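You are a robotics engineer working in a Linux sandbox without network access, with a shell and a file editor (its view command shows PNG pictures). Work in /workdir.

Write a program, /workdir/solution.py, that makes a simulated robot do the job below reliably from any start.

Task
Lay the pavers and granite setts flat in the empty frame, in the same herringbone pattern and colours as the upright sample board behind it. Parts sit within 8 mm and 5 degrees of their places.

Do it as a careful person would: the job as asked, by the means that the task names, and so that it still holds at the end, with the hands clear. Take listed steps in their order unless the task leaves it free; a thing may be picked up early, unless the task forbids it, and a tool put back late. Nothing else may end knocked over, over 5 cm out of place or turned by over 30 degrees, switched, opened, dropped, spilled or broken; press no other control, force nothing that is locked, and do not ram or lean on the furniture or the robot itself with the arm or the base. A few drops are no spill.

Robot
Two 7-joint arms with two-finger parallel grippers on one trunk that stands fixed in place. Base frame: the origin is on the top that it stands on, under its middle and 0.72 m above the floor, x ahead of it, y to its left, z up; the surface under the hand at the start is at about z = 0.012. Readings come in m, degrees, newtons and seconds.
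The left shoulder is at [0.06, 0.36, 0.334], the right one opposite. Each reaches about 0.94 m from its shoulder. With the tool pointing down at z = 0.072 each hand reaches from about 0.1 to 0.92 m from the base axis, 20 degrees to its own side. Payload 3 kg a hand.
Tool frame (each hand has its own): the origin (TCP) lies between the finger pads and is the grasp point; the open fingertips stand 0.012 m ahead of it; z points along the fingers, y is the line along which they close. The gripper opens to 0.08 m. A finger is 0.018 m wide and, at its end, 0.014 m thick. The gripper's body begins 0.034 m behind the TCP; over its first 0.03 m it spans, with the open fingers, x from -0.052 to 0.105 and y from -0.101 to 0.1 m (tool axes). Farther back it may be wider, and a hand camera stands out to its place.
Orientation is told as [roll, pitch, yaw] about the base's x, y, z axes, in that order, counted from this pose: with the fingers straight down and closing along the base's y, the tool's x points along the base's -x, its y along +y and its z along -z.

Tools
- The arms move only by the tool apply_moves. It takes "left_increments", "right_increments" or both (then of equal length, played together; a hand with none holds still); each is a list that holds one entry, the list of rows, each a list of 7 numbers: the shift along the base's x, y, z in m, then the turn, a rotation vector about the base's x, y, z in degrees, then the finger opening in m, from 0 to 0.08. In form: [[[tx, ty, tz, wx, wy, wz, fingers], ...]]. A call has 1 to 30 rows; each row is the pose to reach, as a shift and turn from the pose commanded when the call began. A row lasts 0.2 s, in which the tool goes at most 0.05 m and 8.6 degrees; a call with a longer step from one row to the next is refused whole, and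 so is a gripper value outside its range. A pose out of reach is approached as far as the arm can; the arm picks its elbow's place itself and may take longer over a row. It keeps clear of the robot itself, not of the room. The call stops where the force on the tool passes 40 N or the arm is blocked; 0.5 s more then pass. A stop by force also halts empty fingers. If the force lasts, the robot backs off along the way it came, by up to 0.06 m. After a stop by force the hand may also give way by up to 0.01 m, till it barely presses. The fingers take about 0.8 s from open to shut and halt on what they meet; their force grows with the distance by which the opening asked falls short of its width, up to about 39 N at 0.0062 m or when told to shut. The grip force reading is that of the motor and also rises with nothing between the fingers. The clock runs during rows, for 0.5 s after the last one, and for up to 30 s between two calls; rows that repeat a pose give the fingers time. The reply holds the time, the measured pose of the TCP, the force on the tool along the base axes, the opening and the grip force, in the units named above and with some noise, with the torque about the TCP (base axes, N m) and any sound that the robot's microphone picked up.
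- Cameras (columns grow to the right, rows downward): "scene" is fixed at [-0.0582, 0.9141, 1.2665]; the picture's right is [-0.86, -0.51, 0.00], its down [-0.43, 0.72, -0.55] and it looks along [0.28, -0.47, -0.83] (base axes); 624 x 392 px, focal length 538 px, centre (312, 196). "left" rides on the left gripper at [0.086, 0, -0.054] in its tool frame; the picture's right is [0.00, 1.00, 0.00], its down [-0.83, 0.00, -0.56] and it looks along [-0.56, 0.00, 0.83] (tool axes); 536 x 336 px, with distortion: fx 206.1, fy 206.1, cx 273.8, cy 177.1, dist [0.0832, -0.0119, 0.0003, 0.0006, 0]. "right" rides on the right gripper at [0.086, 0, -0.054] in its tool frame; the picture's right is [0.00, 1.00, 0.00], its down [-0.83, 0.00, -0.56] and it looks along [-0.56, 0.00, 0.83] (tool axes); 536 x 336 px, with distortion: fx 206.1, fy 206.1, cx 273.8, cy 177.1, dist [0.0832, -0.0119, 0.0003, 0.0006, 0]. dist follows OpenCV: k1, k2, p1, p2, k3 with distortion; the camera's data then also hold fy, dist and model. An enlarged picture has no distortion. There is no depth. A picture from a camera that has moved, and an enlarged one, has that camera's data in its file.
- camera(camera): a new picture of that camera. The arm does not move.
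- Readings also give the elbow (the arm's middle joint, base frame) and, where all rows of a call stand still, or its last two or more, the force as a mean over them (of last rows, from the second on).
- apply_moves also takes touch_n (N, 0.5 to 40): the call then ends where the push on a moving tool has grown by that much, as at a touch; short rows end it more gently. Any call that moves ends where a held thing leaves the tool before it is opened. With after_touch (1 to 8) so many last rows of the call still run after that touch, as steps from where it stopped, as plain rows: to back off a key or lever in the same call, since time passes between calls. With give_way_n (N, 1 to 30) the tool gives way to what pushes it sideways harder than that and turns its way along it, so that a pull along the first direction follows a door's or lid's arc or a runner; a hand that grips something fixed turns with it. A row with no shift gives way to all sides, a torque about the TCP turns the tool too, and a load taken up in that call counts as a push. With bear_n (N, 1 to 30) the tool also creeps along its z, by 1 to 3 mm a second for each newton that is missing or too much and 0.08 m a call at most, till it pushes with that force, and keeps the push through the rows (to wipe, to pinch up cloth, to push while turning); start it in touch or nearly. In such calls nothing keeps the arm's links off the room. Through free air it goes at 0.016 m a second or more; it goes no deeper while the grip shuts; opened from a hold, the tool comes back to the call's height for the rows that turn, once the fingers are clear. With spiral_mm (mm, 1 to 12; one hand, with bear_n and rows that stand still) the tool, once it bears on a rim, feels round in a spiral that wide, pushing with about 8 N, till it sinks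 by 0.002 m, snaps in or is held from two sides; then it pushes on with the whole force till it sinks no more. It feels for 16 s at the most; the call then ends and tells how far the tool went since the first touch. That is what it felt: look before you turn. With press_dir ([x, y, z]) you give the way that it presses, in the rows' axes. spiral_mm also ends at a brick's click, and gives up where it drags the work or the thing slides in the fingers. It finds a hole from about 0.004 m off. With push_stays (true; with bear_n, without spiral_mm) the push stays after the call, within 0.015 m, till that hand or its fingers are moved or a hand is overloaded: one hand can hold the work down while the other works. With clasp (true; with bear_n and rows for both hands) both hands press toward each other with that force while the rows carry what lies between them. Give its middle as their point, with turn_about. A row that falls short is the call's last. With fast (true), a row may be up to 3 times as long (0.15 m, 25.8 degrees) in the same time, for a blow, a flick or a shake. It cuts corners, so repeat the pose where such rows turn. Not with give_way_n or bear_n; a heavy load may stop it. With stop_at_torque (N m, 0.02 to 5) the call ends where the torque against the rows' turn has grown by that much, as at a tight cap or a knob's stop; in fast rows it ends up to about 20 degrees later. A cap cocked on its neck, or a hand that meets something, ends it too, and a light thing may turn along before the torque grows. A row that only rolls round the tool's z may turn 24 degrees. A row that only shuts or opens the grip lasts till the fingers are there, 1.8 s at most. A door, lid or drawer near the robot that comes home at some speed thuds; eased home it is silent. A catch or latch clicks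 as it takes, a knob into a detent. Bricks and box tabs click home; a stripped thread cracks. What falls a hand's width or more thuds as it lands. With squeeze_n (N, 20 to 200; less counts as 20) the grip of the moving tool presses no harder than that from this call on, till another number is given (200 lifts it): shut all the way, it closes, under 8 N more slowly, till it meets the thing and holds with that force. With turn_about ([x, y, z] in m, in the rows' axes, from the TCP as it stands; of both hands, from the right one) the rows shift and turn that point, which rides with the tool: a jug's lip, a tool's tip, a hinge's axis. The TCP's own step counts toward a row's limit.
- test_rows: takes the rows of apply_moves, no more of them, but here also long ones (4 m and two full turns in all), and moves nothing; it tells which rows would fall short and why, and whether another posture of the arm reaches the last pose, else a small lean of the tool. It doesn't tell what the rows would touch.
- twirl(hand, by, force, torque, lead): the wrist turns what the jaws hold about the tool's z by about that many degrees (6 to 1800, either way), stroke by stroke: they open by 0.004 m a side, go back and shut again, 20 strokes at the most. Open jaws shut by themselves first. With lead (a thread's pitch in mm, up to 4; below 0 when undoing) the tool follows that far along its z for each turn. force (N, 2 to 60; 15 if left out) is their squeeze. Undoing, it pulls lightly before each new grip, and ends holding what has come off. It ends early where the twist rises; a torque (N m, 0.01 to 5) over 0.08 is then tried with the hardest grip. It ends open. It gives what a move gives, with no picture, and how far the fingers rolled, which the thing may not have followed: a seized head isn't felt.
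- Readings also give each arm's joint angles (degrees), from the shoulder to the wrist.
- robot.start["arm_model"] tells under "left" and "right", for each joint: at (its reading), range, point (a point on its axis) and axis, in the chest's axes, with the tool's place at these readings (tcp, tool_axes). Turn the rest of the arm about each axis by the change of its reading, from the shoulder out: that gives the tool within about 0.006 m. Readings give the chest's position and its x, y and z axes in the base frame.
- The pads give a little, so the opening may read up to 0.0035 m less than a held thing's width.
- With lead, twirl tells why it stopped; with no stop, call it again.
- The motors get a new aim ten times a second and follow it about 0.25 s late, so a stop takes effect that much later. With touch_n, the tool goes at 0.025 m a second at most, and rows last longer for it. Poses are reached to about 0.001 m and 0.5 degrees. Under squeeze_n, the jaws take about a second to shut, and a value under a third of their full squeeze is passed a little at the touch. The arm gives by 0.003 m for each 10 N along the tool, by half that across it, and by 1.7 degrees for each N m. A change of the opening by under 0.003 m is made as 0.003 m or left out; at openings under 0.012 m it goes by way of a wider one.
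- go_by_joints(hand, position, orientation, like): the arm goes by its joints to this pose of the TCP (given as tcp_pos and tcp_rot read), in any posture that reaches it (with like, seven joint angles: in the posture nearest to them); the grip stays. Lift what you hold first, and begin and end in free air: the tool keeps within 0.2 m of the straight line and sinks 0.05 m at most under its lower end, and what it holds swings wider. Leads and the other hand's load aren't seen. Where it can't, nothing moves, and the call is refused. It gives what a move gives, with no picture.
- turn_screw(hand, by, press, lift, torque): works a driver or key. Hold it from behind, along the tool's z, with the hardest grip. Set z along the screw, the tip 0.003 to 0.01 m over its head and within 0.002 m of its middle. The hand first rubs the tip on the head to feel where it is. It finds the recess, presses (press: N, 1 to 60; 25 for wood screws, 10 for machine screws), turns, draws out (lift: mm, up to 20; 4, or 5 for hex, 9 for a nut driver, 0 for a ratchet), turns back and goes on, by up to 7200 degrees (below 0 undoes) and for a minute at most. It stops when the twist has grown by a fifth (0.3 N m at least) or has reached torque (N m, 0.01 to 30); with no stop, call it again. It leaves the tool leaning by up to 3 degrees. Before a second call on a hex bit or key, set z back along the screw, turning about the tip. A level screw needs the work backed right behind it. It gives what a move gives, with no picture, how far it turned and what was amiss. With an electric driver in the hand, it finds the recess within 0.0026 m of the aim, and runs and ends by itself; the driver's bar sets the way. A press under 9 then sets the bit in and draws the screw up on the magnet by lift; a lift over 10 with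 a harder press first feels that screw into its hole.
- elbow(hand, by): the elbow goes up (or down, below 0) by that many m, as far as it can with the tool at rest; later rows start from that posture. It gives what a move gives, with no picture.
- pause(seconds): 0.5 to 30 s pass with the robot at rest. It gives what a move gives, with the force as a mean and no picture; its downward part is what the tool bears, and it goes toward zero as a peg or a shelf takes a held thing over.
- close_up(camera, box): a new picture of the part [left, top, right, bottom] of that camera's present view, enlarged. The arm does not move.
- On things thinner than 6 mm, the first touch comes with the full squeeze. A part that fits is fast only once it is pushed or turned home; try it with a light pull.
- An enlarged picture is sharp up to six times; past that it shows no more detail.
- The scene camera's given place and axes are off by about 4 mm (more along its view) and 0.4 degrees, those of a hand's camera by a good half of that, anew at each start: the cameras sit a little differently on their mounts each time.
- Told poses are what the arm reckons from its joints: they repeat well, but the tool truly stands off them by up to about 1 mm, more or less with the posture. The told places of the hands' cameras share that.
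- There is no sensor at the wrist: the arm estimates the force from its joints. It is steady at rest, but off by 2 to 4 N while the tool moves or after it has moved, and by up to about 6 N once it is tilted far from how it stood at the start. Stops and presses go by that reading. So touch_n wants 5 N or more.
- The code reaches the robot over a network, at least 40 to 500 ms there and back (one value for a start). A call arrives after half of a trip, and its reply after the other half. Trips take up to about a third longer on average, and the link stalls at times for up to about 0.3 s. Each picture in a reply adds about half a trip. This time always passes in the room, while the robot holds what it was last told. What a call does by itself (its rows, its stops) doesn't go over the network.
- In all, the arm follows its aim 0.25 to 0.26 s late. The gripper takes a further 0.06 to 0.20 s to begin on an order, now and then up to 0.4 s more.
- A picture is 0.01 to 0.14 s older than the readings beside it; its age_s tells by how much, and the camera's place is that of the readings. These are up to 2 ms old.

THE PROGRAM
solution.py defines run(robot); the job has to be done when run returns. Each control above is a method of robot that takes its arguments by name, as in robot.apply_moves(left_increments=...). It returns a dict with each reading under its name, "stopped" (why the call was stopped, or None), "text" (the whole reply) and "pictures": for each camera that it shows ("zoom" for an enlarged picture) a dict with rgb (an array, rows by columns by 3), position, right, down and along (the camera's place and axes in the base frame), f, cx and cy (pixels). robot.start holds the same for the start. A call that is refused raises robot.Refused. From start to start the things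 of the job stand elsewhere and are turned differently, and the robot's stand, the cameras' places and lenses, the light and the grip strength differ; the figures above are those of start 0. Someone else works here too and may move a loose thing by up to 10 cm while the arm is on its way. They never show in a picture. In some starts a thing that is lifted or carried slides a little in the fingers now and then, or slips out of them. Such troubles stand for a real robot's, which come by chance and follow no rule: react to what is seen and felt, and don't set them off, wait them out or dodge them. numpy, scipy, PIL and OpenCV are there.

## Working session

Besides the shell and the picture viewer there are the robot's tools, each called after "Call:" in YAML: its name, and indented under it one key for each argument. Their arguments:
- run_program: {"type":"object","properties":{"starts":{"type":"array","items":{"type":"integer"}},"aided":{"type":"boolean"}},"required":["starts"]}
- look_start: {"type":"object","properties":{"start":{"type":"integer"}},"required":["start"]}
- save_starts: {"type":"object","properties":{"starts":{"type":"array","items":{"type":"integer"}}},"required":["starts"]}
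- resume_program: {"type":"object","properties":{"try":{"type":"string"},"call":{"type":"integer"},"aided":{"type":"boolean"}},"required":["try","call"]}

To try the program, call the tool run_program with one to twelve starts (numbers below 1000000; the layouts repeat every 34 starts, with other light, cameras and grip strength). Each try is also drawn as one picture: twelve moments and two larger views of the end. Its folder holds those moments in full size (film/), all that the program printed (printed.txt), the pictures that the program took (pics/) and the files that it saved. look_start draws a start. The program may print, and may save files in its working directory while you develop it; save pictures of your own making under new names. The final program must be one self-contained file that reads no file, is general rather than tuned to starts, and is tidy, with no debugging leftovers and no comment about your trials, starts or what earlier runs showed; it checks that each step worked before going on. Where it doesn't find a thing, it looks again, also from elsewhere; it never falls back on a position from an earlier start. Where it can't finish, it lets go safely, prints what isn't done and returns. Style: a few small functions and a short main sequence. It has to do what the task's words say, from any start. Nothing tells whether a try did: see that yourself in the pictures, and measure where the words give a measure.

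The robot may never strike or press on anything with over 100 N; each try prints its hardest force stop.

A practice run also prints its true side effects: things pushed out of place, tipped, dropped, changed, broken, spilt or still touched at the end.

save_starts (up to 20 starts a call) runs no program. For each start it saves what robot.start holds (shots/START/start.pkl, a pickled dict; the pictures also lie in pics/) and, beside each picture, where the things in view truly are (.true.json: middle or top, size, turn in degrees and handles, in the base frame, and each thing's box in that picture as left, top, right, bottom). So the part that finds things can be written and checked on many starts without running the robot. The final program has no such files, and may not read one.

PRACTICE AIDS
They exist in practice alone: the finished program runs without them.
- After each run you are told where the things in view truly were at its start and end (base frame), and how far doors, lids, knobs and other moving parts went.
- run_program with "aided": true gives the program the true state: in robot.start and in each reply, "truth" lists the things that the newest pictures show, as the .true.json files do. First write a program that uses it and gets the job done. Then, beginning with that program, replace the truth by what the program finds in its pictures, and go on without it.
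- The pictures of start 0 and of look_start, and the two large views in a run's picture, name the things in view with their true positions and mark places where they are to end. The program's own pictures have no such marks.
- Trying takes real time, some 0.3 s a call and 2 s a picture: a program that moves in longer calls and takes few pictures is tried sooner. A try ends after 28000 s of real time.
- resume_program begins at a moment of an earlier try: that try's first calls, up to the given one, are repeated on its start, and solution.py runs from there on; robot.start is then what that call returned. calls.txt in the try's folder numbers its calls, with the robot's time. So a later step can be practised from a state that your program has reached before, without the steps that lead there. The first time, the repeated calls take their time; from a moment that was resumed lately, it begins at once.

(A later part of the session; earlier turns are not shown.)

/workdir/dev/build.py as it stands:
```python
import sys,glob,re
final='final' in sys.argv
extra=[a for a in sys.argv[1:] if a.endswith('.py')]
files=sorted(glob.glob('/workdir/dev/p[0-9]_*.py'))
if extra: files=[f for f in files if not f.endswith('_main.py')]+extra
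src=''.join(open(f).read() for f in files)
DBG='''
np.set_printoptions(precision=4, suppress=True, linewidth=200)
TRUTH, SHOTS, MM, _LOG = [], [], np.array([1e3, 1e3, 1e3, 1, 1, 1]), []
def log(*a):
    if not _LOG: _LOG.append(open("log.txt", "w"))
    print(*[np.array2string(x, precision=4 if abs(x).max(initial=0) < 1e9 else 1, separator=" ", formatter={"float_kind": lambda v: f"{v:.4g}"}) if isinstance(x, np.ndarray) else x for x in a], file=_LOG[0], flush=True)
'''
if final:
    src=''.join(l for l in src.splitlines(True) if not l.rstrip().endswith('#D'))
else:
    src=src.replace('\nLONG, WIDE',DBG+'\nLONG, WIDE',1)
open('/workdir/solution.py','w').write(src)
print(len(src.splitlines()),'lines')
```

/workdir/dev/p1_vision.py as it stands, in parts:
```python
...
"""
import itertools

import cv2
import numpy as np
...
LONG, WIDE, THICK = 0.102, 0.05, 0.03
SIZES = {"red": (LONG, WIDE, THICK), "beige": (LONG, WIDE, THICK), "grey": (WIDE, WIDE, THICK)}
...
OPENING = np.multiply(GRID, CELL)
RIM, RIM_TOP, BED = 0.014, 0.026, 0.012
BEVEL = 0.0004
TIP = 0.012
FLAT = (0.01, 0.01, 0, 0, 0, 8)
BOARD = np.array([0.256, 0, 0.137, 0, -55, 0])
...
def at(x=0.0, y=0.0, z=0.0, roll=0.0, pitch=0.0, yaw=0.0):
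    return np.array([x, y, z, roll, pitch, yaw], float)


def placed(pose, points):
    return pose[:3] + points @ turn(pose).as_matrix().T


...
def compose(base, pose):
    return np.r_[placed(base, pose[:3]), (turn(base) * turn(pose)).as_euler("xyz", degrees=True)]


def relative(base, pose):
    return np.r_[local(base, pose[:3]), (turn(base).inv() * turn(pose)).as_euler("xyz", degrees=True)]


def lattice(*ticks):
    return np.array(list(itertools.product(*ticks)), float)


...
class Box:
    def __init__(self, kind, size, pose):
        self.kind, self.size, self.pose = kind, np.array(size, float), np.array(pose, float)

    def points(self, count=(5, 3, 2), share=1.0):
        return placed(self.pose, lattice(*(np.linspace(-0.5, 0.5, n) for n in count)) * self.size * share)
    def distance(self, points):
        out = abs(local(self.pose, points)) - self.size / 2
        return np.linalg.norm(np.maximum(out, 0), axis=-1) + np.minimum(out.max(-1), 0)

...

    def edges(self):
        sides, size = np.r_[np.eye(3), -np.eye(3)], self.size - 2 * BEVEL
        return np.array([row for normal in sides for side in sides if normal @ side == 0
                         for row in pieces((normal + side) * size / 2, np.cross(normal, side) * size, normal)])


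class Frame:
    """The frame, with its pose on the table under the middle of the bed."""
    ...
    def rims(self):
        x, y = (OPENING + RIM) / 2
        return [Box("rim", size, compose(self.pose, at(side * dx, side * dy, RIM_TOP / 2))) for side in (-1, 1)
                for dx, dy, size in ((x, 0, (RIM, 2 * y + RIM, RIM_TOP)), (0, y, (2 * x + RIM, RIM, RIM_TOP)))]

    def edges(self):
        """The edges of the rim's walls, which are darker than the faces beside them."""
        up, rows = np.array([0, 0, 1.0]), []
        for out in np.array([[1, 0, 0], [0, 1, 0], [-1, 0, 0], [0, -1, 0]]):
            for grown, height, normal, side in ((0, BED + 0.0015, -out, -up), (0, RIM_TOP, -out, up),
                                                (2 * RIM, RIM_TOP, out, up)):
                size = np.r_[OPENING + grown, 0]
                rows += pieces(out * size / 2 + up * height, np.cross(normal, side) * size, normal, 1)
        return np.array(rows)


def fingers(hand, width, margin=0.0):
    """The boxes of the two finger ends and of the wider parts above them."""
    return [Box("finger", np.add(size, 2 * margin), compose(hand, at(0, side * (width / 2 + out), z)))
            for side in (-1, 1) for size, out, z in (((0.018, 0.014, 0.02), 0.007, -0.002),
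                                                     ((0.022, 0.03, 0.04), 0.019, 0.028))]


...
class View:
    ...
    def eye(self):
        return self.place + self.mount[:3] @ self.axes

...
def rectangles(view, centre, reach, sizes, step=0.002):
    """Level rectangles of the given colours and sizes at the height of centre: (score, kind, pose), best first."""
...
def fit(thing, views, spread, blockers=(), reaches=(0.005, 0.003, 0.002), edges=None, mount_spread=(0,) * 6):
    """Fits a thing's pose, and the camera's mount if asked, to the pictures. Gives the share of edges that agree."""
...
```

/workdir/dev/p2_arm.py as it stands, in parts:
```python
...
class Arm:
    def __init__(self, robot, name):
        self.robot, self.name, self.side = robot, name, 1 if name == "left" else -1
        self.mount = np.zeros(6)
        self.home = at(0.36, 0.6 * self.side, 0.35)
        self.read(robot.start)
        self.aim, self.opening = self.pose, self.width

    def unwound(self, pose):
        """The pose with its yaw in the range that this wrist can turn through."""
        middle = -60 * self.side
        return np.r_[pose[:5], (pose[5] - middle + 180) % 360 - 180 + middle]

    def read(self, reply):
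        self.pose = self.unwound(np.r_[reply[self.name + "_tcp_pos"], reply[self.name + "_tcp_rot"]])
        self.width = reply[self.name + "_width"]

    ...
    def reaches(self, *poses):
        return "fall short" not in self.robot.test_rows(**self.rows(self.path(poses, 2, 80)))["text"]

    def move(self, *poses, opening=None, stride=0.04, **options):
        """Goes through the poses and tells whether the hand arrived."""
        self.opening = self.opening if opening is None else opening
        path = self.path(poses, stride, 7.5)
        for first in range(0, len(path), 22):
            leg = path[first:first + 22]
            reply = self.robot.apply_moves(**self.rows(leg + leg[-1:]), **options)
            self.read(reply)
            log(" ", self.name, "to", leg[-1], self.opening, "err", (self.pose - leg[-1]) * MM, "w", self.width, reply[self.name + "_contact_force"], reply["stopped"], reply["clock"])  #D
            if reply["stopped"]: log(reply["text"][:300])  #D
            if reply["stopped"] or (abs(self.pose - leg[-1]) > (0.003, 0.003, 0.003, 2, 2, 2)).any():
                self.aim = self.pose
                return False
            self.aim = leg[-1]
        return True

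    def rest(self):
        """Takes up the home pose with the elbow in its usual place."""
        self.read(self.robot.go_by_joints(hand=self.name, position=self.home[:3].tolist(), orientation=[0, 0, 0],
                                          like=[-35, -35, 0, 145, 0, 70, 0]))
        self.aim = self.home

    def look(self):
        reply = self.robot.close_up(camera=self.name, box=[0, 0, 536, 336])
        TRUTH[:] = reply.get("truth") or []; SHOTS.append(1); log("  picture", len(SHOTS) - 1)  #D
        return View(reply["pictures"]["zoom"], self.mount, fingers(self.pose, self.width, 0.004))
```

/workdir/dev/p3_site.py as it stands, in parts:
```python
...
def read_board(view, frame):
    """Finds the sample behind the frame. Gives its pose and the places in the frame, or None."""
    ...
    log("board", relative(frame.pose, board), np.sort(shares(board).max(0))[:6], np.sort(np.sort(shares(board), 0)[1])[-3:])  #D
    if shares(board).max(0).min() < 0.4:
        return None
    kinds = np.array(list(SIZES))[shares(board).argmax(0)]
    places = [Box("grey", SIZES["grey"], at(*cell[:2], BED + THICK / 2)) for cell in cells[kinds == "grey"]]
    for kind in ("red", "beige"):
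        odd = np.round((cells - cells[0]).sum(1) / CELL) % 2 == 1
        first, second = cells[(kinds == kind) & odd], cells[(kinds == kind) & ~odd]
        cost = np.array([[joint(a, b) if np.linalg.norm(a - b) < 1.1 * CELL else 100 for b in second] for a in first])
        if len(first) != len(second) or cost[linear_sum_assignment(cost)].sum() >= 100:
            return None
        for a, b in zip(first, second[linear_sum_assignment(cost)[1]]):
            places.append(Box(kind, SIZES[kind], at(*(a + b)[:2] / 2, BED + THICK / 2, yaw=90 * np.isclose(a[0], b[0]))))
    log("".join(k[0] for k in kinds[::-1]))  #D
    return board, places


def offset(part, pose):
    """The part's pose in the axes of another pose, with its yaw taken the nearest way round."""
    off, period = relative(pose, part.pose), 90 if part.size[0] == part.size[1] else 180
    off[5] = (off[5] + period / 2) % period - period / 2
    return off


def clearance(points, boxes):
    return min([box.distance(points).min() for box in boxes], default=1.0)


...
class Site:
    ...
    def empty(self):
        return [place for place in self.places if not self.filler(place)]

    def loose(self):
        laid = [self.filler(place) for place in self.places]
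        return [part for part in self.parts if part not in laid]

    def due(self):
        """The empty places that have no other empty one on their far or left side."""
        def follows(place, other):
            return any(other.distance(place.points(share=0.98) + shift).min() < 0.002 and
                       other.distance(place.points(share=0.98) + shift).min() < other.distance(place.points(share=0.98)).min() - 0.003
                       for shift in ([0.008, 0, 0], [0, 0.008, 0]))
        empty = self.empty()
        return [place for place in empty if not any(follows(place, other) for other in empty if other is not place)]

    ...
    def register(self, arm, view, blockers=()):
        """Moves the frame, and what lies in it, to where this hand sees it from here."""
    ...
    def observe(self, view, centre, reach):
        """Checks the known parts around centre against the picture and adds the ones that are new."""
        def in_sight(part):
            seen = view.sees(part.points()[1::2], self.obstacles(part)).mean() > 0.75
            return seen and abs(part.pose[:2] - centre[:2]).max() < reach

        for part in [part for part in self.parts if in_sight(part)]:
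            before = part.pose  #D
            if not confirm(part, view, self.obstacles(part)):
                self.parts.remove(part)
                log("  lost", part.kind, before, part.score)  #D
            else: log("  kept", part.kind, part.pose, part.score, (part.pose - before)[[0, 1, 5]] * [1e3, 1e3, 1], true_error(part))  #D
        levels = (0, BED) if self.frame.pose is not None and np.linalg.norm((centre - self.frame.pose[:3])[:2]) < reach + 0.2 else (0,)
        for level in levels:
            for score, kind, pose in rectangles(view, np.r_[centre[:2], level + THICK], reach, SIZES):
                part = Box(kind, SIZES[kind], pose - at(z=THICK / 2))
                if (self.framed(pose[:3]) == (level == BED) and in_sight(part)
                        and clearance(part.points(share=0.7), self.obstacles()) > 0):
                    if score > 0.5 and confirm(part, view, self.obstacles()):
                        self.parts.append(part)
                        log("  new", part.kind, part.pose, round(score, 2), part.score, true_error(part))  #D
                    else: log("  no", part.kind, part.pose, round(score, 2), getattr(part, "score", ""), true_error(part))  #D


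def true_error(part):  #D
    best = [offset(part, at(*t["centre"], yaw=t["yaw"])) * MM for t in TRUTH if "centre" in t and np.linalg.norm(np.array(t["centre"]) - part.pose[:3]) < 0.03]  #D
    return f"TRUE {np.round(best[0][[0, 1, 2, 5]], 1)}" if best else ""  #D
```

```bash
cd /workdir && python3 - <<'E'
p='dev/p3_site.py';s=open(p).read()
a=s.index("        def follows(place, other):");b=s.index("        empty = self.empty()")
s=s[:a]+'''        def follows(place, other):
            touching = np.ptp(place.points(), axis=0)[:2] / 2 + np.ptp(other.points(), axis=0)[:2] / 2
            return (abs((other.pose - place.pose)[:2] - 0.006 * np.eye(2)) < touching).all(1).any()

'''+s[b:]
s=s.replace("if self.frame.pose is not None and np.linalg","if np.linalg")
open(p,'w').write(s)
p='dev/p2_arm.py';s=open(p).read()
a=s.index("            if reply[\"stopped\"]: log");b=s.index("        return True\n\n    def rest")
s=s[:a]+'''            miss = (abs(self.pose - leg[-1]) / (0.0012, 0.0012, 0.0012, 1, 1, 1)).max()
            self.aim = self.pose if reply["stopped"] or miss > 1 else leg[-1]
            if reply["stopped"] or miss > 7:
                return False
'''+s[b:]
s=s.replace('''        self.mount = np.zeros(6)
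''','''        self.mount, self.frame_pose = np.zeros(6), None
''')
s=s.replace('''    def look(self):''','''    def holds(self):
        return self.opening == 0 and self.width > 0.02

    def look(self):''')
open(p,'w').write(s)
E
cat > dev/p4_steps.py <<'E'


# ---------------------------------------------------------------- planning

Grip = namedtuple("Grip", "cost hand opening part_in_hand")


def body_points(hand):
    body = Box("body", (0.157, 0.202, 0.03), compose(hand, at(-0.0265, 0, 0.049)))
    return np.concatenate([box.points((9, 11, 2)) for box in [body, *fingers(hand, 0.06)[1::2]]])


def finger_gaps(hand, half_width, obstacles):
    """How far from the part each finger should come down, to stay between it and its neighbours."""
    steps, gaps = np.arange(0.0005, 0.0245, 0.0005), []
    for side in (1, -1):
        points = placed(hand, lattice(side * (half_width + steps), np.linspace(-0.011, 0.011, 9), [-TIP, 0])[:, [1, 0, 2]])
        blocked = np.any([box.distance(points).reshape(len(steps), -1).min(1) < 0.0005 for box in obstacles], 0)
        gaps.append(((steps[blocked].min() if blocked.any() else steps[-1]) - 0.014) / 2)
    return np.array(gaps)


def grips(site, part):
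    """The ways to take a part by its top edges that leave the hand clear of all else."""
    square = part.size[0] == part.size[1]
    obstacles = [box for box in site.obstacles(part) if box.distance(part.pose[:3]) < 0.2 or box.kind == "board"]
    found = []
    for yaw, shift, tilt in lattice(range(0, 360, 90 if square else 180), (0, -1, 1, -2, 2), (0, -15, 15, 30, 38)):
        along = shift * (0.005 if square else 0.012)
        on_part = at(along, 0, part.size[2] / 2 - DEPTH + TIP * np.cos(np.radians(tilt)), pitch=tilt)
        hand = compose(compose(part.pose, at(yaw=yaw)), on_part)
        gaps, room = finger_gaps(hand, part.size[1] / 2, obstacles), clearance(body_points(hand), obstacles)
        if gaps.min() >= 0.001 and room > 0.003:
            cost = ((0.005 - gaps.min()) / 0.002) ** 2 + 0.2 * shift ** 2 + abs(tilt) / 10 + (room < 0.012)
            found.append(Grip(cost, compose(hand, at(y=(gaps[0] - gaps[1]) / 2)), part.size[1] + gaps.sum(),
                              relative(on_part, at())))
    return found


def holding_pose(part_pose, part_in_hand):
    return compose(part_pose, relative(part_in_hand, at()))


def backed(hand, distance=0.085):
    return compose(hand, at(z=distance))


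def route(site, start, goal):
    """Waypoints to the goal along the lane between the robot and the board."""
    lane = site.frame.pose[0] + np.array([-0.05, 0.05])
    return [np.r_[np.clip(pose[0], *lane), pose[1:]] for pose in (start, goal)] + [goal]


def over(site, hand, part_in_hand):
    """The hand's pose raised so that the held part clears all that lies about."""
    top = max([BED + THICK] + [part.points()[:, 2].max() for part in site.parts])
    return hand + at(z=top + 0.018 + THICK / 2 - compose(hand, part_in_hand)[2])


def park(site, arm):
    if abs(arm.aim - arm.home).max() > 0.01:
        arm.move(*route(site, arm.aim, arm.home), opening=0.08)
        arm.rest()


def choose(site, arms, moves):
    """The easiest of the moves (part, pose) that a hand can make: (arm, part, grip, pose as the hand holds it)."""
    options, ways = [], {part: grips(site, part) for part, _ in moves}
    for (part, pose), arm in itertools.product(moves, arms):
        span = np.linalg.norm(part.pose[:2] - (0.06, 0.36 * arm.side))
        for grip in ways[part] if span < 0.9 else []:
            twist = abs(arm.unwound(grip.hand)[5] + 60 * arm.side) / 120
            options.append((grip.cost + 4 * abs(span - 0.5) + twist ** 2 + np.random.exponential(0.01 + part.failures),
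                            arm, part, grip, pose))
    for _, arm, part, grip, pose in sorted(options, key=lambda option: option[0]):
        for other in arms:
            if other is not arm:
                park(site, other)
        there = [*route(site, arm.aim, backed(grip.hand)), grip.hand, backed(grip.hand)]
        if not arm.reaches(*there):
            continue
        ends = [compose(pose, at(yaw=yaw)) for yaw in range(0, 360, 90 if part.size[0] == part.size[1] else 180)]
        for end in sorted(ends, key=lambda end: abs(end[5] + 30 * arm.side)):
            hand = holding_pose(end, grip.part_in_hand)
            if (clearance(body_points(hand + at(z=DEPTH)), site.obstacles(part)) > 0.003
                    and arm.reaches(*there, *route(site, there[-1], backed(hand)), hand)):
                log("CHOOSE", arm.name, part.kind, part.pose, "grip", grip.part_in_hand, round(grip.opening, 4), round(grip.cost, 2), "to", end)  #D
                return arm, part, grip, end
    return None


# ---------------------------------------------------------------- steps

def take(site, arm, part, grip):
    """Looks at the part from close by, grips it and lifts it. Gives its pose in the hand, or None."""
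    arm.move(*route(site, arm.aim, backed(grip.hand)), opening=0.06)
    site.observe(arm.look(), part.pose[:3], 0.11)
    part.failures += 1
    same = [g for g in grips(site, part) if abs(relative(grip.hand, g.hand)[3:]).max() < 6] if part in site.parts else []
    if not same:
        return None
    grip = min(same, key=lambda g: g.cost + 50 * np.linalg.norm((g.hand - grip.hand)[:3]))
    if arm.move(backed(grip.hand, 0.017), opening=grip.opening) and arm.move(grip.hand, stride=0.003, touch_n=8):
        arm.move(grip.hand, opening=0)
        if abs(arm.width - part.size[1]) < 0.004:
            site.parts.remove(part)
            arm.move(backed(grip.hand, 0.03), over(site, backed(grip.hand, 0.05), grip.part_in_hand))
            return grip.part_in_hand
        arm.move(arm.aim, opening=grip.opening)
    arm.move(backed(grip.hand))
    return None


def sense_held(site, arm, part, part_in_hand):
    """Measures the frame and the held part in one picture. Gives the part's pose in the hand, or None."""
    view, expected = arm.look(), compose(arm.pose, part_in_hand)
    best = (0.45, None)
    for shift, sink, pitch in lattice((0, -0.008, 0.008, -0.016, 0.016), (0, -0.004), (0, -10, 10)):
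        part.pose = compose(expected, at(shift, 0, sink, pitch=pitch))
        agree = fit(part, [view], HELD, site.obstacles(), (0.004, 0.002))
        best = max(best, (agree, part.pose), key=lambda b: b[0])
        if agree > 0.8:
            break
    part.pose = expected if best[1] is None else best[1]
    log("  held", round(best[0], 2), relative(expected, part.pose) * MM, "tries", shift, sink, pitch, true_error(part))  #D
    site.register(arm, view, [part])
    return None if best[1] is None else relative(arm.pose, part.pose)


def roomiest(box, obstacles, limit):
    """The small level shift that takes the box farthest from its neighbours."""
    points = box.points((15, 8, 2))
    near = [other for other in obstacles if other.distance(points).min() < 0.012]
    shifts = lattice(*[np.linspace(-limit, limit, 7)] * 2, [0])
    return at(*min(shifts, key=lambda s: s @ s + sum(np.exp(-o.distance(points + s).min() / 0.001) for o in near)))


def lower(site, arm, part, part_in_hand, pose):
    """Lowers the part beside its neighbours and slides it up to them, as deep as the fingers allow."""
    hand, box = holding_pose(pose, part_in_hand), Box(part.kind, part.size, pose)
    tips = np.concatenate([tip.points((7, 7, 2)) for width in (0.05, 0.06) for tip in fingers(hand, width)[::2]])
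    rise = next((z for z in np.arange(0.001, 0.03, 0.0005) if clearance(tips + [0, 0, z], site.obstacles()) > 0.0012), 0.03)
    wide, narrow = roomiest(box, site.parts, 0.0035), roomiest(box, site.obstacles(), 0.0015)
    above_rim, low = at(z=max(RIM_TOP + 0.003 - BED, rise)), at(z=rise)
    log("  lower", wide[:2] * 1e3, narrow[:2] * 1e3, rise)  #D
    return (arm.move(over(site, hand, part_in_hand) + wide, hand + wide + at(z=THICK + 0.005)) and
            arm.move(hand + wide + above_rim, hand + narrow + above_rim, hand + narrow + low, hand + low,
                     stride=0.0035, touch_n=9))


def put(site, arm, part, part_in_hand, pose):
    """Carries the held part to the pose and lets go once it is seen to be in place."""
    on_frame = relative(site.frame.pose, pose)
    for attempt in range(4):
        goal = over(site, holding_pose(pose, part_in_hand), part_in_hand)
        arm.move(*(route(site, arm.aim, goal) if attempt == 0 else [over(site, arm.aim, part_in_hand)]))
        if not arm.holds():
            break
        part_in_hand = next(p for p in (sense_held(site, arm, part, part_in_hand), part_in_hand) if p is not None)
        pose = compose(site.frame.pose, on_frame)
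        if lower(site, arm, part, part_in_hand, pose) and arm.holds():
            sense_held(site, arm, part, part_in_hand)
            off = offset(part, compose(site.frame.pose, on_frame))
            log("  low off", off * MM)  #D
            if np.linalg.norm(off[:2]) < 0.003 and abs(off[3:]).max() < 3:
                break
    if arm.holds():
        arm.move(arm.aim, opening=arm.width + 0.008)
        site.parts.append(Box(part.kind, part.size, pose))
    else: log("SLIPPED", arm.pose)  #D
    arm.move(np.r_[arm.aim[:2], 0.13, arm.aim[3:]])
    view = arm.look()
    site.register(arm, view)
    site.observe(view, arm.pose[:3], 0.09)
    log("PUT", part.kind, [offset(p, compose(site.frame.pose, on_frame)) * MM for p in site.parts[-1:]], "left", len(site.empty()))  #D


def survey(site, arms, lean=0):
    """Looks over the table on both sides of the frame and in front of it."""
    x, y = site.frame.pose[:2]
    for arm, other in (arms, arms[::-1]):
        park(site, other)
        for dx, dy, pitch in ((0.1, 0.36, 10), (-0.02, 0.36, 25), (-0.02, 0.08, 35)):
            pose = at(x + dx, y + dy * arm.side, 0.27, pitch=pitch, yaw=-lean * arm.side)
            arm.move(*route(site, arm.aim, pose), opening=0.08)
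            view = arm.look()
            site.observe(view, view.eye() - view.axes[2] * view.eye()[2] / view.axes[2, 2], 0.24)
    log("SURVEY", [(k, sum(p.kind == k for p in site.parts)) for k in SIZES])  #D


def find_frame(arm):
    for y, yaw in ((0, 0), (0.15, 0), (-0.15, 0), (0, 45)):
        arm.move(at(0.42, y, 0.33, pitch=15, yaw=-yaw * arm.side))
        view = arm.look()
        for _, _, pose in rectangles(view, np.array([0.42, y, BED]), 0.25, {"bed": OPENING})[:3]:
            frame = Frame(at(*pose[:2], yaw=(pose[5] + 90) % 180 - 90))
            agree = fit(frame, [view], (0.01, 0.01, 0.01, 0, 0, 5), frame.rims(), (0.012, 0.006, 0.003), frame.edges(True))
            log("frame", frame.pose, agree)  #D
            if agree > 0.6:
                return Frame(frame.pose * (1, 1, 0, 0, 0, 1))
    return None


def calibrate(arm, frame):
    """Finds how the camera sits on this hand, from views of the empty frame."""
    views = []
    for x, y, z, yaw in ((-0.04, 0, 0.2, 0), (-0.04, 0, 0.11, 0), (0, 0.06, 0.13, -90), (0, -0.07, 0.18, 45)):
        arm.move(at(*frame.pose[:2] + (x, y * arm.side), z, yaw=yaw * arm.side))
        views.append(arm.look())
    spread = np.array([0.001, 0.001, 0.0025, 0.002, 0.002, 0.002])
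    fit(frame, views, FLAT, frame.rims(), (0.012, 0.006, 0.003), frame.edges(True), spread)
    agree = fit(frame, views, FLAT, frame.rims(), (0.003, 0.002), None, spread / 3)
    arm.frame_pose = frame.pose
    log("calibrated", arm.name, frame.pose, arm.mount * 1e3, agree)  #D
    return agree > 0.7


def set_up(arms):
    """Finds the frame, calibrates both cameras and reads the sample. Gives the site, or None."""
    for arm in arms:
        arm.move(np.r_[arm.aim[0] - 0.03, arm.aim[1], 0.37, 0, 0, 0])
    for arm in arms:
        arm.rest()
    frame, sample = find_frame(arms[0]), None
    for arm in arms if frame else []:
        if not any(calibrate(arm, frame) for _ in range(3)):
            return None
        for y in (0, 0.08, -0.08):
            if not sample:
                arm.move(at(*frame.pose[:2] + (0.05, y), 0.32, pitch=-32))
                sample = read_board(arm.look(), frame)
        arm.move(np.r_[arm.aim[:2], arm.home[2:]], arm.home)
        arm.rest()
    return Site(frame, *sample) if sample else None
E
cat > dev/p5_main.py <<'E'


def run(robot):
    arms = [Arm(robot, "right"), Arm(robot, "left")]
    site = set_up(arms)
    survey(site, arms)
    surveys = 0
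    for _ in range(40):
        if not site.empty():
            break
        moves = [(part, site.goal(place)) for place in site.due() for part in site.loose() if part.kind == place.kind]
        choice = choose(site, arms, moves)
        if not choice:
            log("NO CHOICE", [(p.kind, p.pose) for p in site.loose()], [p.kind for p in site.due()])  #D
            surveys += 1
            if surveys > 1:
                break
            survey(site, arms, 30)
            continue
        arm, part, grip, pose = choice
        part_in_hand = take(site, arm, part, grip)
        if part_in_hand is not None:
            put(site, arm, part, part_in_hand, pose)
    for arm in arms:
        park(site, arm)
    print("left:", len(site.empty()))
    robot.camera(camera="scene")  #D
E
python3 - <<'E'
p='/workdir/dev/p1_vision.py';s=open(p).read()
s=s.replace("import itertools\n","import itertools\nfrom collections import namedtuple\n")
s=s.replace("TIP = 0.012\n","TIP, DEPTH = 0.012, 0.008\nHELD = (0.008, 0.0005, 0.003, 0.5, 8, 0.5)\n")
s=s.replace("np.array(size, float), np.array(pose, float)\n","np.array(size, float), np.array(pose, float)\n        self.failures = 0\n")
s=s.replace("    def edges(self):\n        \"\"\"The edges of the rim","    def edges(self, only_bed=False):\n        \"\"\"The edges of the rim")
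s=s.replace("        return np.array(rows)\n\n\ndef fingers","        return np.array([row for row in rows if row[2] < RIM_TOP or not only_bed])\n\n\ndef fingers")
open(p,'w').write(s)
E
python3 dev/build.py && python3 -c "import solution"
```

```text
714 lines
```

Call:
run_program:
  starts: [0]
  aided: true

```text
start 0: the program ran to its end; ended at 472 s after 307 calls; force stops 1, the hardest at 40 N; side effects: none; picture: runs/008_start0/film.png
truly, at the start (base frame, m): granite sett middle [0.221, 0.184, 0.015], turned 72.0 degrees; beige paver middle [0.586, -0.324, 0.015], turned -10.0 degrees; beige paver middle [0.595, -0.106, 0.015], turned 25.0 degrees; granite sett middle [0.254, 0.102, 0.015], turned -92.0 degrees; red paver middle [0.415, 0.505, 0.015], turned 1.0 degrees; red paver middle [0.639, 0.537, 0.015], turned -15.0 degrees; red paver middle [0.347, 0.405, 0.015], turned 30.0 degrees; red paver middle [0.451, -0.104, 0.015], turned -2.0 degrees; granite sett middle [0.199, 0.262, 0.015], turned -104.0 degrees; beige paver middle [0.375, 0.606, 0.015], turned -37.0 degrees; beige paver middle [0.557, 0.41, 0.015], turned 47.0 degrees; beige paver middle [0.586, -0.219, 0.015], turned -18.0 degrees; granite sett middle [0.235, 0.401, 0.015], turned -74.0 degrees; red paver middle [0.422, -0.29, 0.015], turned -7.0 degrees; red paver middle [0.299, -0.137, 0.015], turned -26.0 degrees; granite sett middle [0.25, -0.05, 0.015], turned -90.0 degrees
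truly, at the end (base frame, m): granite sett middle [0.348, 0.201, 0.027], turned 0.0 degrees; beige paver middle [0.476, 0.255, 0.027], turned 0.0 degrees; beige paver middle [0.424, 0.1, 0.027], turned -1.0 degrees; granite sett middle [0.502, 0.305, 0.027], turned 180.0 degrees; red paver middle [0.349, 0.28, 0.027], turned -89.0 degrees; red paver middle [0.4, 0.229, 0.027], turned -90.0 degrees; red paver middle [0.347, 0.405, 0.015], turned 30.0 degrees; red paver middle [0.451, 0.176, 0.027], turned 90.0 degrees; granite sett middle [0.199, 0.262, 0.015], turned -104.0 degrees; beige paver middle [0.426, 0.306, 0.027], turned 0.0 degrees; beige paver middle [0.557, 0.41, 0.015], turned 47.0 degrees; beige paver middle [0.373, 0.151, 0.027], turned 1.0 degrees; granite sett middle [0.226, 0.022, 0.015], turned -109.0 degrees; granite sett middle [0.235, 0.401, 0.015], turned -74.0 degrees; red paver middle [0.422, -0.29, 0.015], turned -7.0 degrees; red paver middle [0.503, 0.127, 0.027], turned -91.0 degrees
left: 6
```

```bash
cd /workdir; grep -v "^  \(left\|right\) to" runs/008_start0/log.txt | cut -c1-170 | head -130
```

```text
  picture 0
frame [0.4248 0.1365 -0.0001113 0 0 0.001289] 0.9565217391304348
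  picture 1
  picture 2
  picture 3
  picture 4
calibrated right [0.425 0.1509 0 0 0 0.03575] [0.4498 0.2104 -6.977 -0.687 0.1859 0.8287] 1.0
  picture 5
board [0.252 -7.682e-17 0.137 1.976e-19 -55 -7.106e-18] [1 1 1 1 1 1] [0 0 0]
gbgrrbgbbrrbbgbrrbbrrrrgbrrg
  picture 6
  picture 7
  picture 8
  picture 9
calibrated left [0.4252 0.1489 0 0 0 -0.1124] [-1.218 0.5438 3.364 1.953 0.1003 -0.5461] 0.9836956521739131
  picture 10
  new red [0.4221 -0.2899 0.015 0 0 -6.742] 0.78 (np.float64(1.0), np.float64(1.0)) TRUE [0.1 0.1 0.  0.3]
  new beige [0.595 -0.1055 0.015 0 0 24.86] 0.77 (np.float64(1.0), np.float64(1.0)) TRUE [ 0.2  0.5  0.  -0.1]
  new red [0.4516 -0.1033 0.015 0 0 -2.251] 0.76 (np.float64(1.0), np.float64(1.0)) TRUE [ 0.6  0.7  0.  -0.3]
  new beige [0.5864 -0.2185 0.015 0 0 -18.49] 0.75 (np.float64(1.0), np.float64(1.0)) TRUE [ 0.2  0.6  0.  -0.5]
  new beige [0.5862 -0.3239 0.015 0 0 -9.917] 0.72 (np.float64(0.89), np.float64(1.0)) TRUE [0.2 0.1 0.  0.1]
  no beige [0.7814 -0.3037 0.015 0 0 90] 0.45  
  no beige [0.7794 -0.1237 0.015 0 0 90] 0.36  
  no beige [0.7814 -0.2217 0.015 0 0 90] 0.36  
  no beige [0.7814 -0.2717 0.015 0 0 90] 0.35  
  picture 11
  kept red [0.4221 -0.2897 0.015 0 0 -6.558] (np.float64(0.83), np.float64(1.0)) [-0.02876 0.2316 0.1839] TRUE [0.1 0.4 0.  0.4]
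  kept beige [0.5955 -0.1056 0.015 0 0 25.47] (np.float64(0.93), np.float64(1.0)) [0.5288 -0.1178 0.6046] TRUE [0.6 0.1 0.  0.5]
  kept red [0.4521 -0.1031 0.015 0 0 -1.982] (np.float64(1.0), np.float64(1.0)) [0.4306 0.2686 0.2696] TRUE [1. 1. 0. 0.]
  kept beige [0.5868 -0.2181 0.015 0 0 -18.47] (np.float64(1.0), np.float64(1.0)) [0.4108 0.4083 0.02097] TRUE [ 0.5  1.1  0.  -0.5]
  new red [0.2988 -0.1373 0.015 0 0 -24.95] 0.79 (np.float64(0.58), np.float64(1.0)) TRUE [-0.  -0.4  0.   1. ]
  new grey [0.2503 -0.04982 0.015 0 0 -0.2754] 0.78 (np.float64(1.0), np.float64(1.0)) 
  new grey [0.2259 0.02216 0.015 0 0 -18.59] 0.72 (np.float64(0.95), np.float64(1.0)) TRUE [-0.1 -0.1  0.   0.4]
  picture 12
  kept red [0.2989 -0.1358 0.015 0 0 -26.31] (np.float64(1.0), np.float64(1.0)) [0.09886 1.575 -1.361] TRUE [-0.6  1.1  0.  -0.3]
  kept grey [0.2503 -0.04934 0.015 0 0 0.6563] (np.float64(1.0), np.float64(1.0)) [0.01698 0.4754 0.9317] 
  kept grey [0.2257 0.02275 0.015 0 0 -18.87] (np.float64(1.0), np.float64(1.0)) [-0.2456 0.5836 -0.2862] TRUE [-0.6 -0.6  0.   0.1]
  new grey [0.2537 0.103 0.015 0 0 -1.195] 0.77 (np.float64(1.0), np.float64(1.0)) TRUE [-1.  -0.3  0.   0.8]
  new grey [0.2215 0.1851 0.015 0 0 -18.63] 0.75 (np.float64(1.0), np.float64(1.0)) TRUE [ 1.2 -0.2  0.  -0.6]
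  new grey [0.1992 0.2622 0.015 0 0 -14.86] 0.73 (np.float64(1.0), np.float64(1.0)) TRUE [-0.2  0.2  0.  -0.9]
  no beige [0.3647 0.2476 0.027 0 0 85] 0.35  
  picture 13
  new red [0.6392 0.5367 0.015 0 0 -14.79] 0.8 (np.float64(0.94), np.float64(1.0)) TRUE [ 0.3 -0.3  0.   0.2]
  new beige [0.557 0.4089 0.015 0 0 46.6] 0.76 (np.float64(1.0), np.float64(1.0)) TRUE [-0.8 -0.8  0.  -0.4]
  new red [0.4164 0.5046 0.015 0 0 0.6128] 0.59 (np.float64(1.0), np.float64(1.0)) TRUE [ 1.4 -0.4  0.  -0.4]
  picture 14
  kept red [0.6389 0.5362 0.015 0 0 -14.43] (np.float64(0.93), np.float64(1.0)) [-0.3405 -0.4623 0.3631] TRUE [ 0.1 -0.8  0.   0.6]
  kept red [0.414 0.5043 0.015 0 0 0.8257] (np.float64(1.0), np.float64(1.0)) [-2.366 -0.2902 0.2129] TRUE [-1.  -0.7  0.  -0.2]
  new red [0.3474 0.4049 0.015 0 0 29.71] 0.77 (np.float64(1.0), np.float64(1.0)) TRUE [ 0.3 -0.3  0.  -0.3]
  new grey [0.2353 0.4002 0.015 0 0 16.25] 0.77 (np.float64(1.0), np.float64(1.0)) TRUE [0.8 0.1 0.  0.2]
  new beige [0.3757 0.6048 0.015 0 0 -36.86] 0.73 (np.float64(1.0), np.float64(1.0)) TRUE [ 1.3 -0.6  0.   0.1]
  picture 15
  kept grey [0.2254 0.02127 0.015 0 0 -19.43] (np.float64(0.93), np.float64(1.0)) [-0.2968 -1.482 -0.5602] TRUE [ 0.9 -0.4  0.  -0.4]
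  kept grey [0.2536 0.1014 0.015 0 0 -1.143] (np.float64(1.0), np.float64(1.0)) [-0.1824 -1.649 0.05143] TRUE [ 0.6 -0.4  0.   0.9]
  kept grey [0.2215 0.1837 0.015 0 0 -17.19] (np.float64(0.93), np.float64(1.0)) [0.005105 -1.37 1.441] TRUE [-0.1 -0.6  0.   0.8]
  kept grey [0.1994 0.2611 0.015 0 0 -14.38] (np.float64(1.0), np.float64(1.0)) [0.2196 -1.084 0.4843] TRUE [ 0.8  0.6  0.  -0.4]
  kept red [0.3465 0.4042 0.015 0 0 29.71] (np.float64(1.0), np.float64(1.0)) [-0.8407 -0.6738 0.001337] TRUE [-0.8 -0.5  0.  -0.3]
  kept grey [0.2355 0.3998 0.015 0 0 16.89] (np.float64(1.0), np.float64(1.0)) [0.1683 -0.4744 0.6445] TRUE [1.3 0.1 0.  0.9]
SURVEY [('red', 6), ('beige', 5), ('grey', 6)]
CHOOSE right grey [0.2536 0.1014 0.015 0 0 -1.143] grip [0 0 -0.019 0 0 0] 0.06 0.0 to [0.5036 0.3049 0.027 0 0 -0.1124]
  picture 16
  kept grey [0.2254 0.02264 0.015 0 0 -18.57] (np.float64(0.67), np.float64(1.0)) [0.01818 1.373 0.8673] TRUE [-0.4 -0.8  0.   0.4]
  kept grey [0.2536 0.1027 0.015 0 0 -1.74] (np.float64(1.0), np.float64(1.0)) [0.06417 1.326 -0.5972] TRUE [-0.7 -0.4  0.   0.3]
  kept grey [0.2216 0.1853 0.015 0 0 -18.38] (np.float64(0.9), np.float64(1.0)) [0.07851 1.645 -1.183] TRUE [ 1.5 -0.2  0.  -0.4]
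  picture 17
  held 1.0 [0.7132 0.03135 0.668 -0.02137 0.7608 -0.002477] tries 0.0 0.0 10.0 TRUE [ 0.6 -0.9  0.6 -0. ]
  register [-0.1643 9.807e-05 0 0 0 -0.01727] 1.0 14
  lower [4.337e-16 4.337e-16] [-1.5 -1.5] 0.001
  picture 18
  held 0.9 [1.75 0.3436 -0.9343 -0.1183 -3.469 -0.01037] tries 0.0 -0.004 0.0 TRUE [-0.9 -0.6 -0.1 -0. ]
  register [-0.3756 -0.4006 0 0 0 -0.003201] 0.89 9
  low off [2.213 -0.06415 -0.06603 0.06062 -3.208 -0.05356]
  picture 19
  held 0.9 [2.306 -0.4531 -1.439 -0.04534 -2.863 0.1172] tries 0.0 -0.004 0.0 TRUE [-1.9 -0.  -1.3  0.1]
  register [0.7124 -0.0003308 0 0 0 -0.01255] 1.0 14
  lower [4.337e-16 4.337e-16] [-1.5 -1.5] 0.001
  picture 20
  held 0.9 [0.02287 -0.3803 -1.111 -0.07293 -0.1031 0.1871] tries 0.0 0.0 0.0 TRUE [-1.7 -0.1 -1.6  0.3]
  register [-0.2443 -0.5752 0 0 0 0.01776] 1.0 8
  low off [0.8872 -1.49 0.3964 0.06497 -0.3062 0.2416]
  picture 21
  register [0.01783 -8.873e-06 0 0 0 -0.02087] 1.0 17
  kept grey [0.5008 0.3058 0.027 0 0 -0.001937] (np.float64(0.93), np.float64(1.0)) [-3.344 -1.789 0.0135] TRUE [ 0.2 -0.8  0.   1. ]
PUT grey [array([-2.3049, -1.2551,  0.    ,  0.    ,  0.    , -0.0168])] left 16
CHOOSE left beige [0.3757 0.6048 0.015 0 0 -36.86] grip [0 0 -0.019 0 0 0] 0.06 0.0 to [0.4262 0.3071 0.027 0 0 0.01487]
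  picture 22
  kept beige [0.3753 0.6055 0.015 0 0 -37.03] (np.float64(1.0), np.float64(1.0)) [-0.3425 0.7633 -0.1642] TRUE [ 0.6 -0.2  0.  -0. ]
  picture 23
  held 0.92 [0.06588 -0.009595 -0.464 -0.1228 -0.9081 -0.03433] tries 0.0 0.0 0.0 TRUE [-0.  -0.5 -0.4  0.2]
  register [-0.4776 -6.131e-05 0 0 0 0.0037] 1.0 9
  lower [-3.5 3.5] [-1.5 -1.5] 0.001
  picture 24
  held 0.92 [0.3619 -0.1357 -0.3959 0.08375 0.2384 -0.1548] tries 0.0 0.0 0.0 TRUE [ 0.4 -0.1 -0.9 -0.5]
  register [-0.3312 0.7123 0 0 0 -0.04594] 0.5 5
  low off [-0.07633 -0.8777 1.141 0.16 0.3306 -0.3336]
  picture 25
  register [0.01619 4.461e-06 0 0 0 0.005153] 1.0 14
  kept grey [0.5004 0.3046 0.027 0 0 -0.1929] (np.float64(0.8), np.float64(0.96)) [-0.9493 0.8703 -0.0688] TRUE [ 1.6  0.4  0.  -0.2]
  kept beige [0.4256 0.3049 0.027 0 0 0.3669] (np.float64(1.0), np.float64(1.0)) [-0.7614 0.4813 0.4245] TRUE [-0.4 -0.1  0.   0.4]
PUT beige [array([-1.0435, -0.2315, -0.    ,  0.    ,  0.    ,  0.4742])] left 15
CHOOSE right beige [0.5862 -0.3239 0.015 0 0 -9.917] grip [0 0 -0.019 0 0 0] 0.06 0.0 to [0.4779 0.2534 0.027 0 0 -0.1073]
  picture 26
  kept beige [0.5865 -0.2181 0.015 0 0 -18.15] (np.float64(0.86), np.float64(1.0)) [-0.31 0.06302 0.3158] TRUE [ 0.1  1.   0.  -0.2]
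  kept beige [0.5862 -0.3238 0.015 0 0 -10.06] (np.float64(1.0), np.float64(1.0)) [0.05014 0.07145 -0.1402] TRUE [ 0.2  0.2  0.  -0.1]
  picture 27
  held 0.83 [0.02986 -0.109 -0.3169 0.09674 -1.029 -0.08167] tries 0.0 0.0 0.0 TRUE [ 0.1  0.3 -0.1 -0.3]
  register [-0.07516 -3.136e-05 0 0 0 0.02129] 1.0 13
  lower [3.5 -3.5] [-1.5 -1.5] 0.009500000000000001
  picture 28
  held 0.85 [0.2382 -0.04912 0.1728 0.1274 0.01391 0.2523] tries 0.0 0.0 0.0 TRUE [ 0.2  0.1 -0.3  0.5]
  register [0.06585 2.777e-06 0 0 0 0.005352] 0.67 4
  low off [-0.3136 -0.3578 9.658 0.2219 -0.2151 0.4296]
  picture 29
  register [0.07429 -2.001e-05 0 0 0 -0.007435] 1.0 19
  kept grey [0.5005 0.3066 0.027 0 0 0.2803] (np.float64(0.9), np.float64(1.0)) [0.5631 -0.07105 0.3376] TRUE [ 1.5 -1.6 -0.   0.3]
  kept beige [0.4252 0.306 0.027 0 0 0.8537] (np.float64(1.0), np.float64(1.0)) [0.05723 -0.8633 0.3513] TRUE [-0.8  1.   0.   0.9]
  kept beige [0.4752 0.2553 0.027 0 0 0.4218] (np.float64(1.0), np.float64(1.0)) [-2.166 -0.2475 0.3775] TRUE [ 0.2  0.3 -0.   0.4]
PUT beige [array([-2.336 , -0.2319, -0.    ,  0.    ,  0.    ,  0.3935])] left 14
CHOOSE left grey [0.2503 -0.04934 0.015 0 0 0.6563] grip [0 0 -0.019 0 0 0] 0.06 0.0 to [0.5032 0.2039 0.027 0 0 0.02831]
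  picture 30
  kept grey [0.2505 -0.05117 0.015 0 0 0.05554] (np.float64(0.93), np.float64(1.0)) [0.1389 -1.821 -0.6007] 
  kept grey [0.2264 0.02074 0.015 0 0 -19.26] (np.float64(0.83), np.float64(1.0)) [1.013 -1.894 -0.6922] TRUE [ 1.1  0.8  0.  -0.3]
  picture 31
  held 0.9 [0.8069 0.05912 -1.12 -0.0537 -1.167 0.06292] tries 0.0 0.0 0.0 TRUE [ 1.9  0.2 -1.1 -0. ]
  register [-0.1849 6.841e-05 0 0 0 -0.01034] 1.0 13
  lower [3.5 -3.5] [-1.5 -1.5] 0.0085
  picture 32
  held 0.9 [0.024 -0.4668 -0.3285 0.06943 -0.4591 -0.0003757] tries 0.0 0.0 0.0 TRUE [ 2.2 -1.  -1.7 -0.1]
  register [-0.3634 0.0001146 0 0 0 -0.0237] 0.5 8
  low off [0.1083 -0.6804 8.34 0.1168 -0.6261 -0.003769]
```

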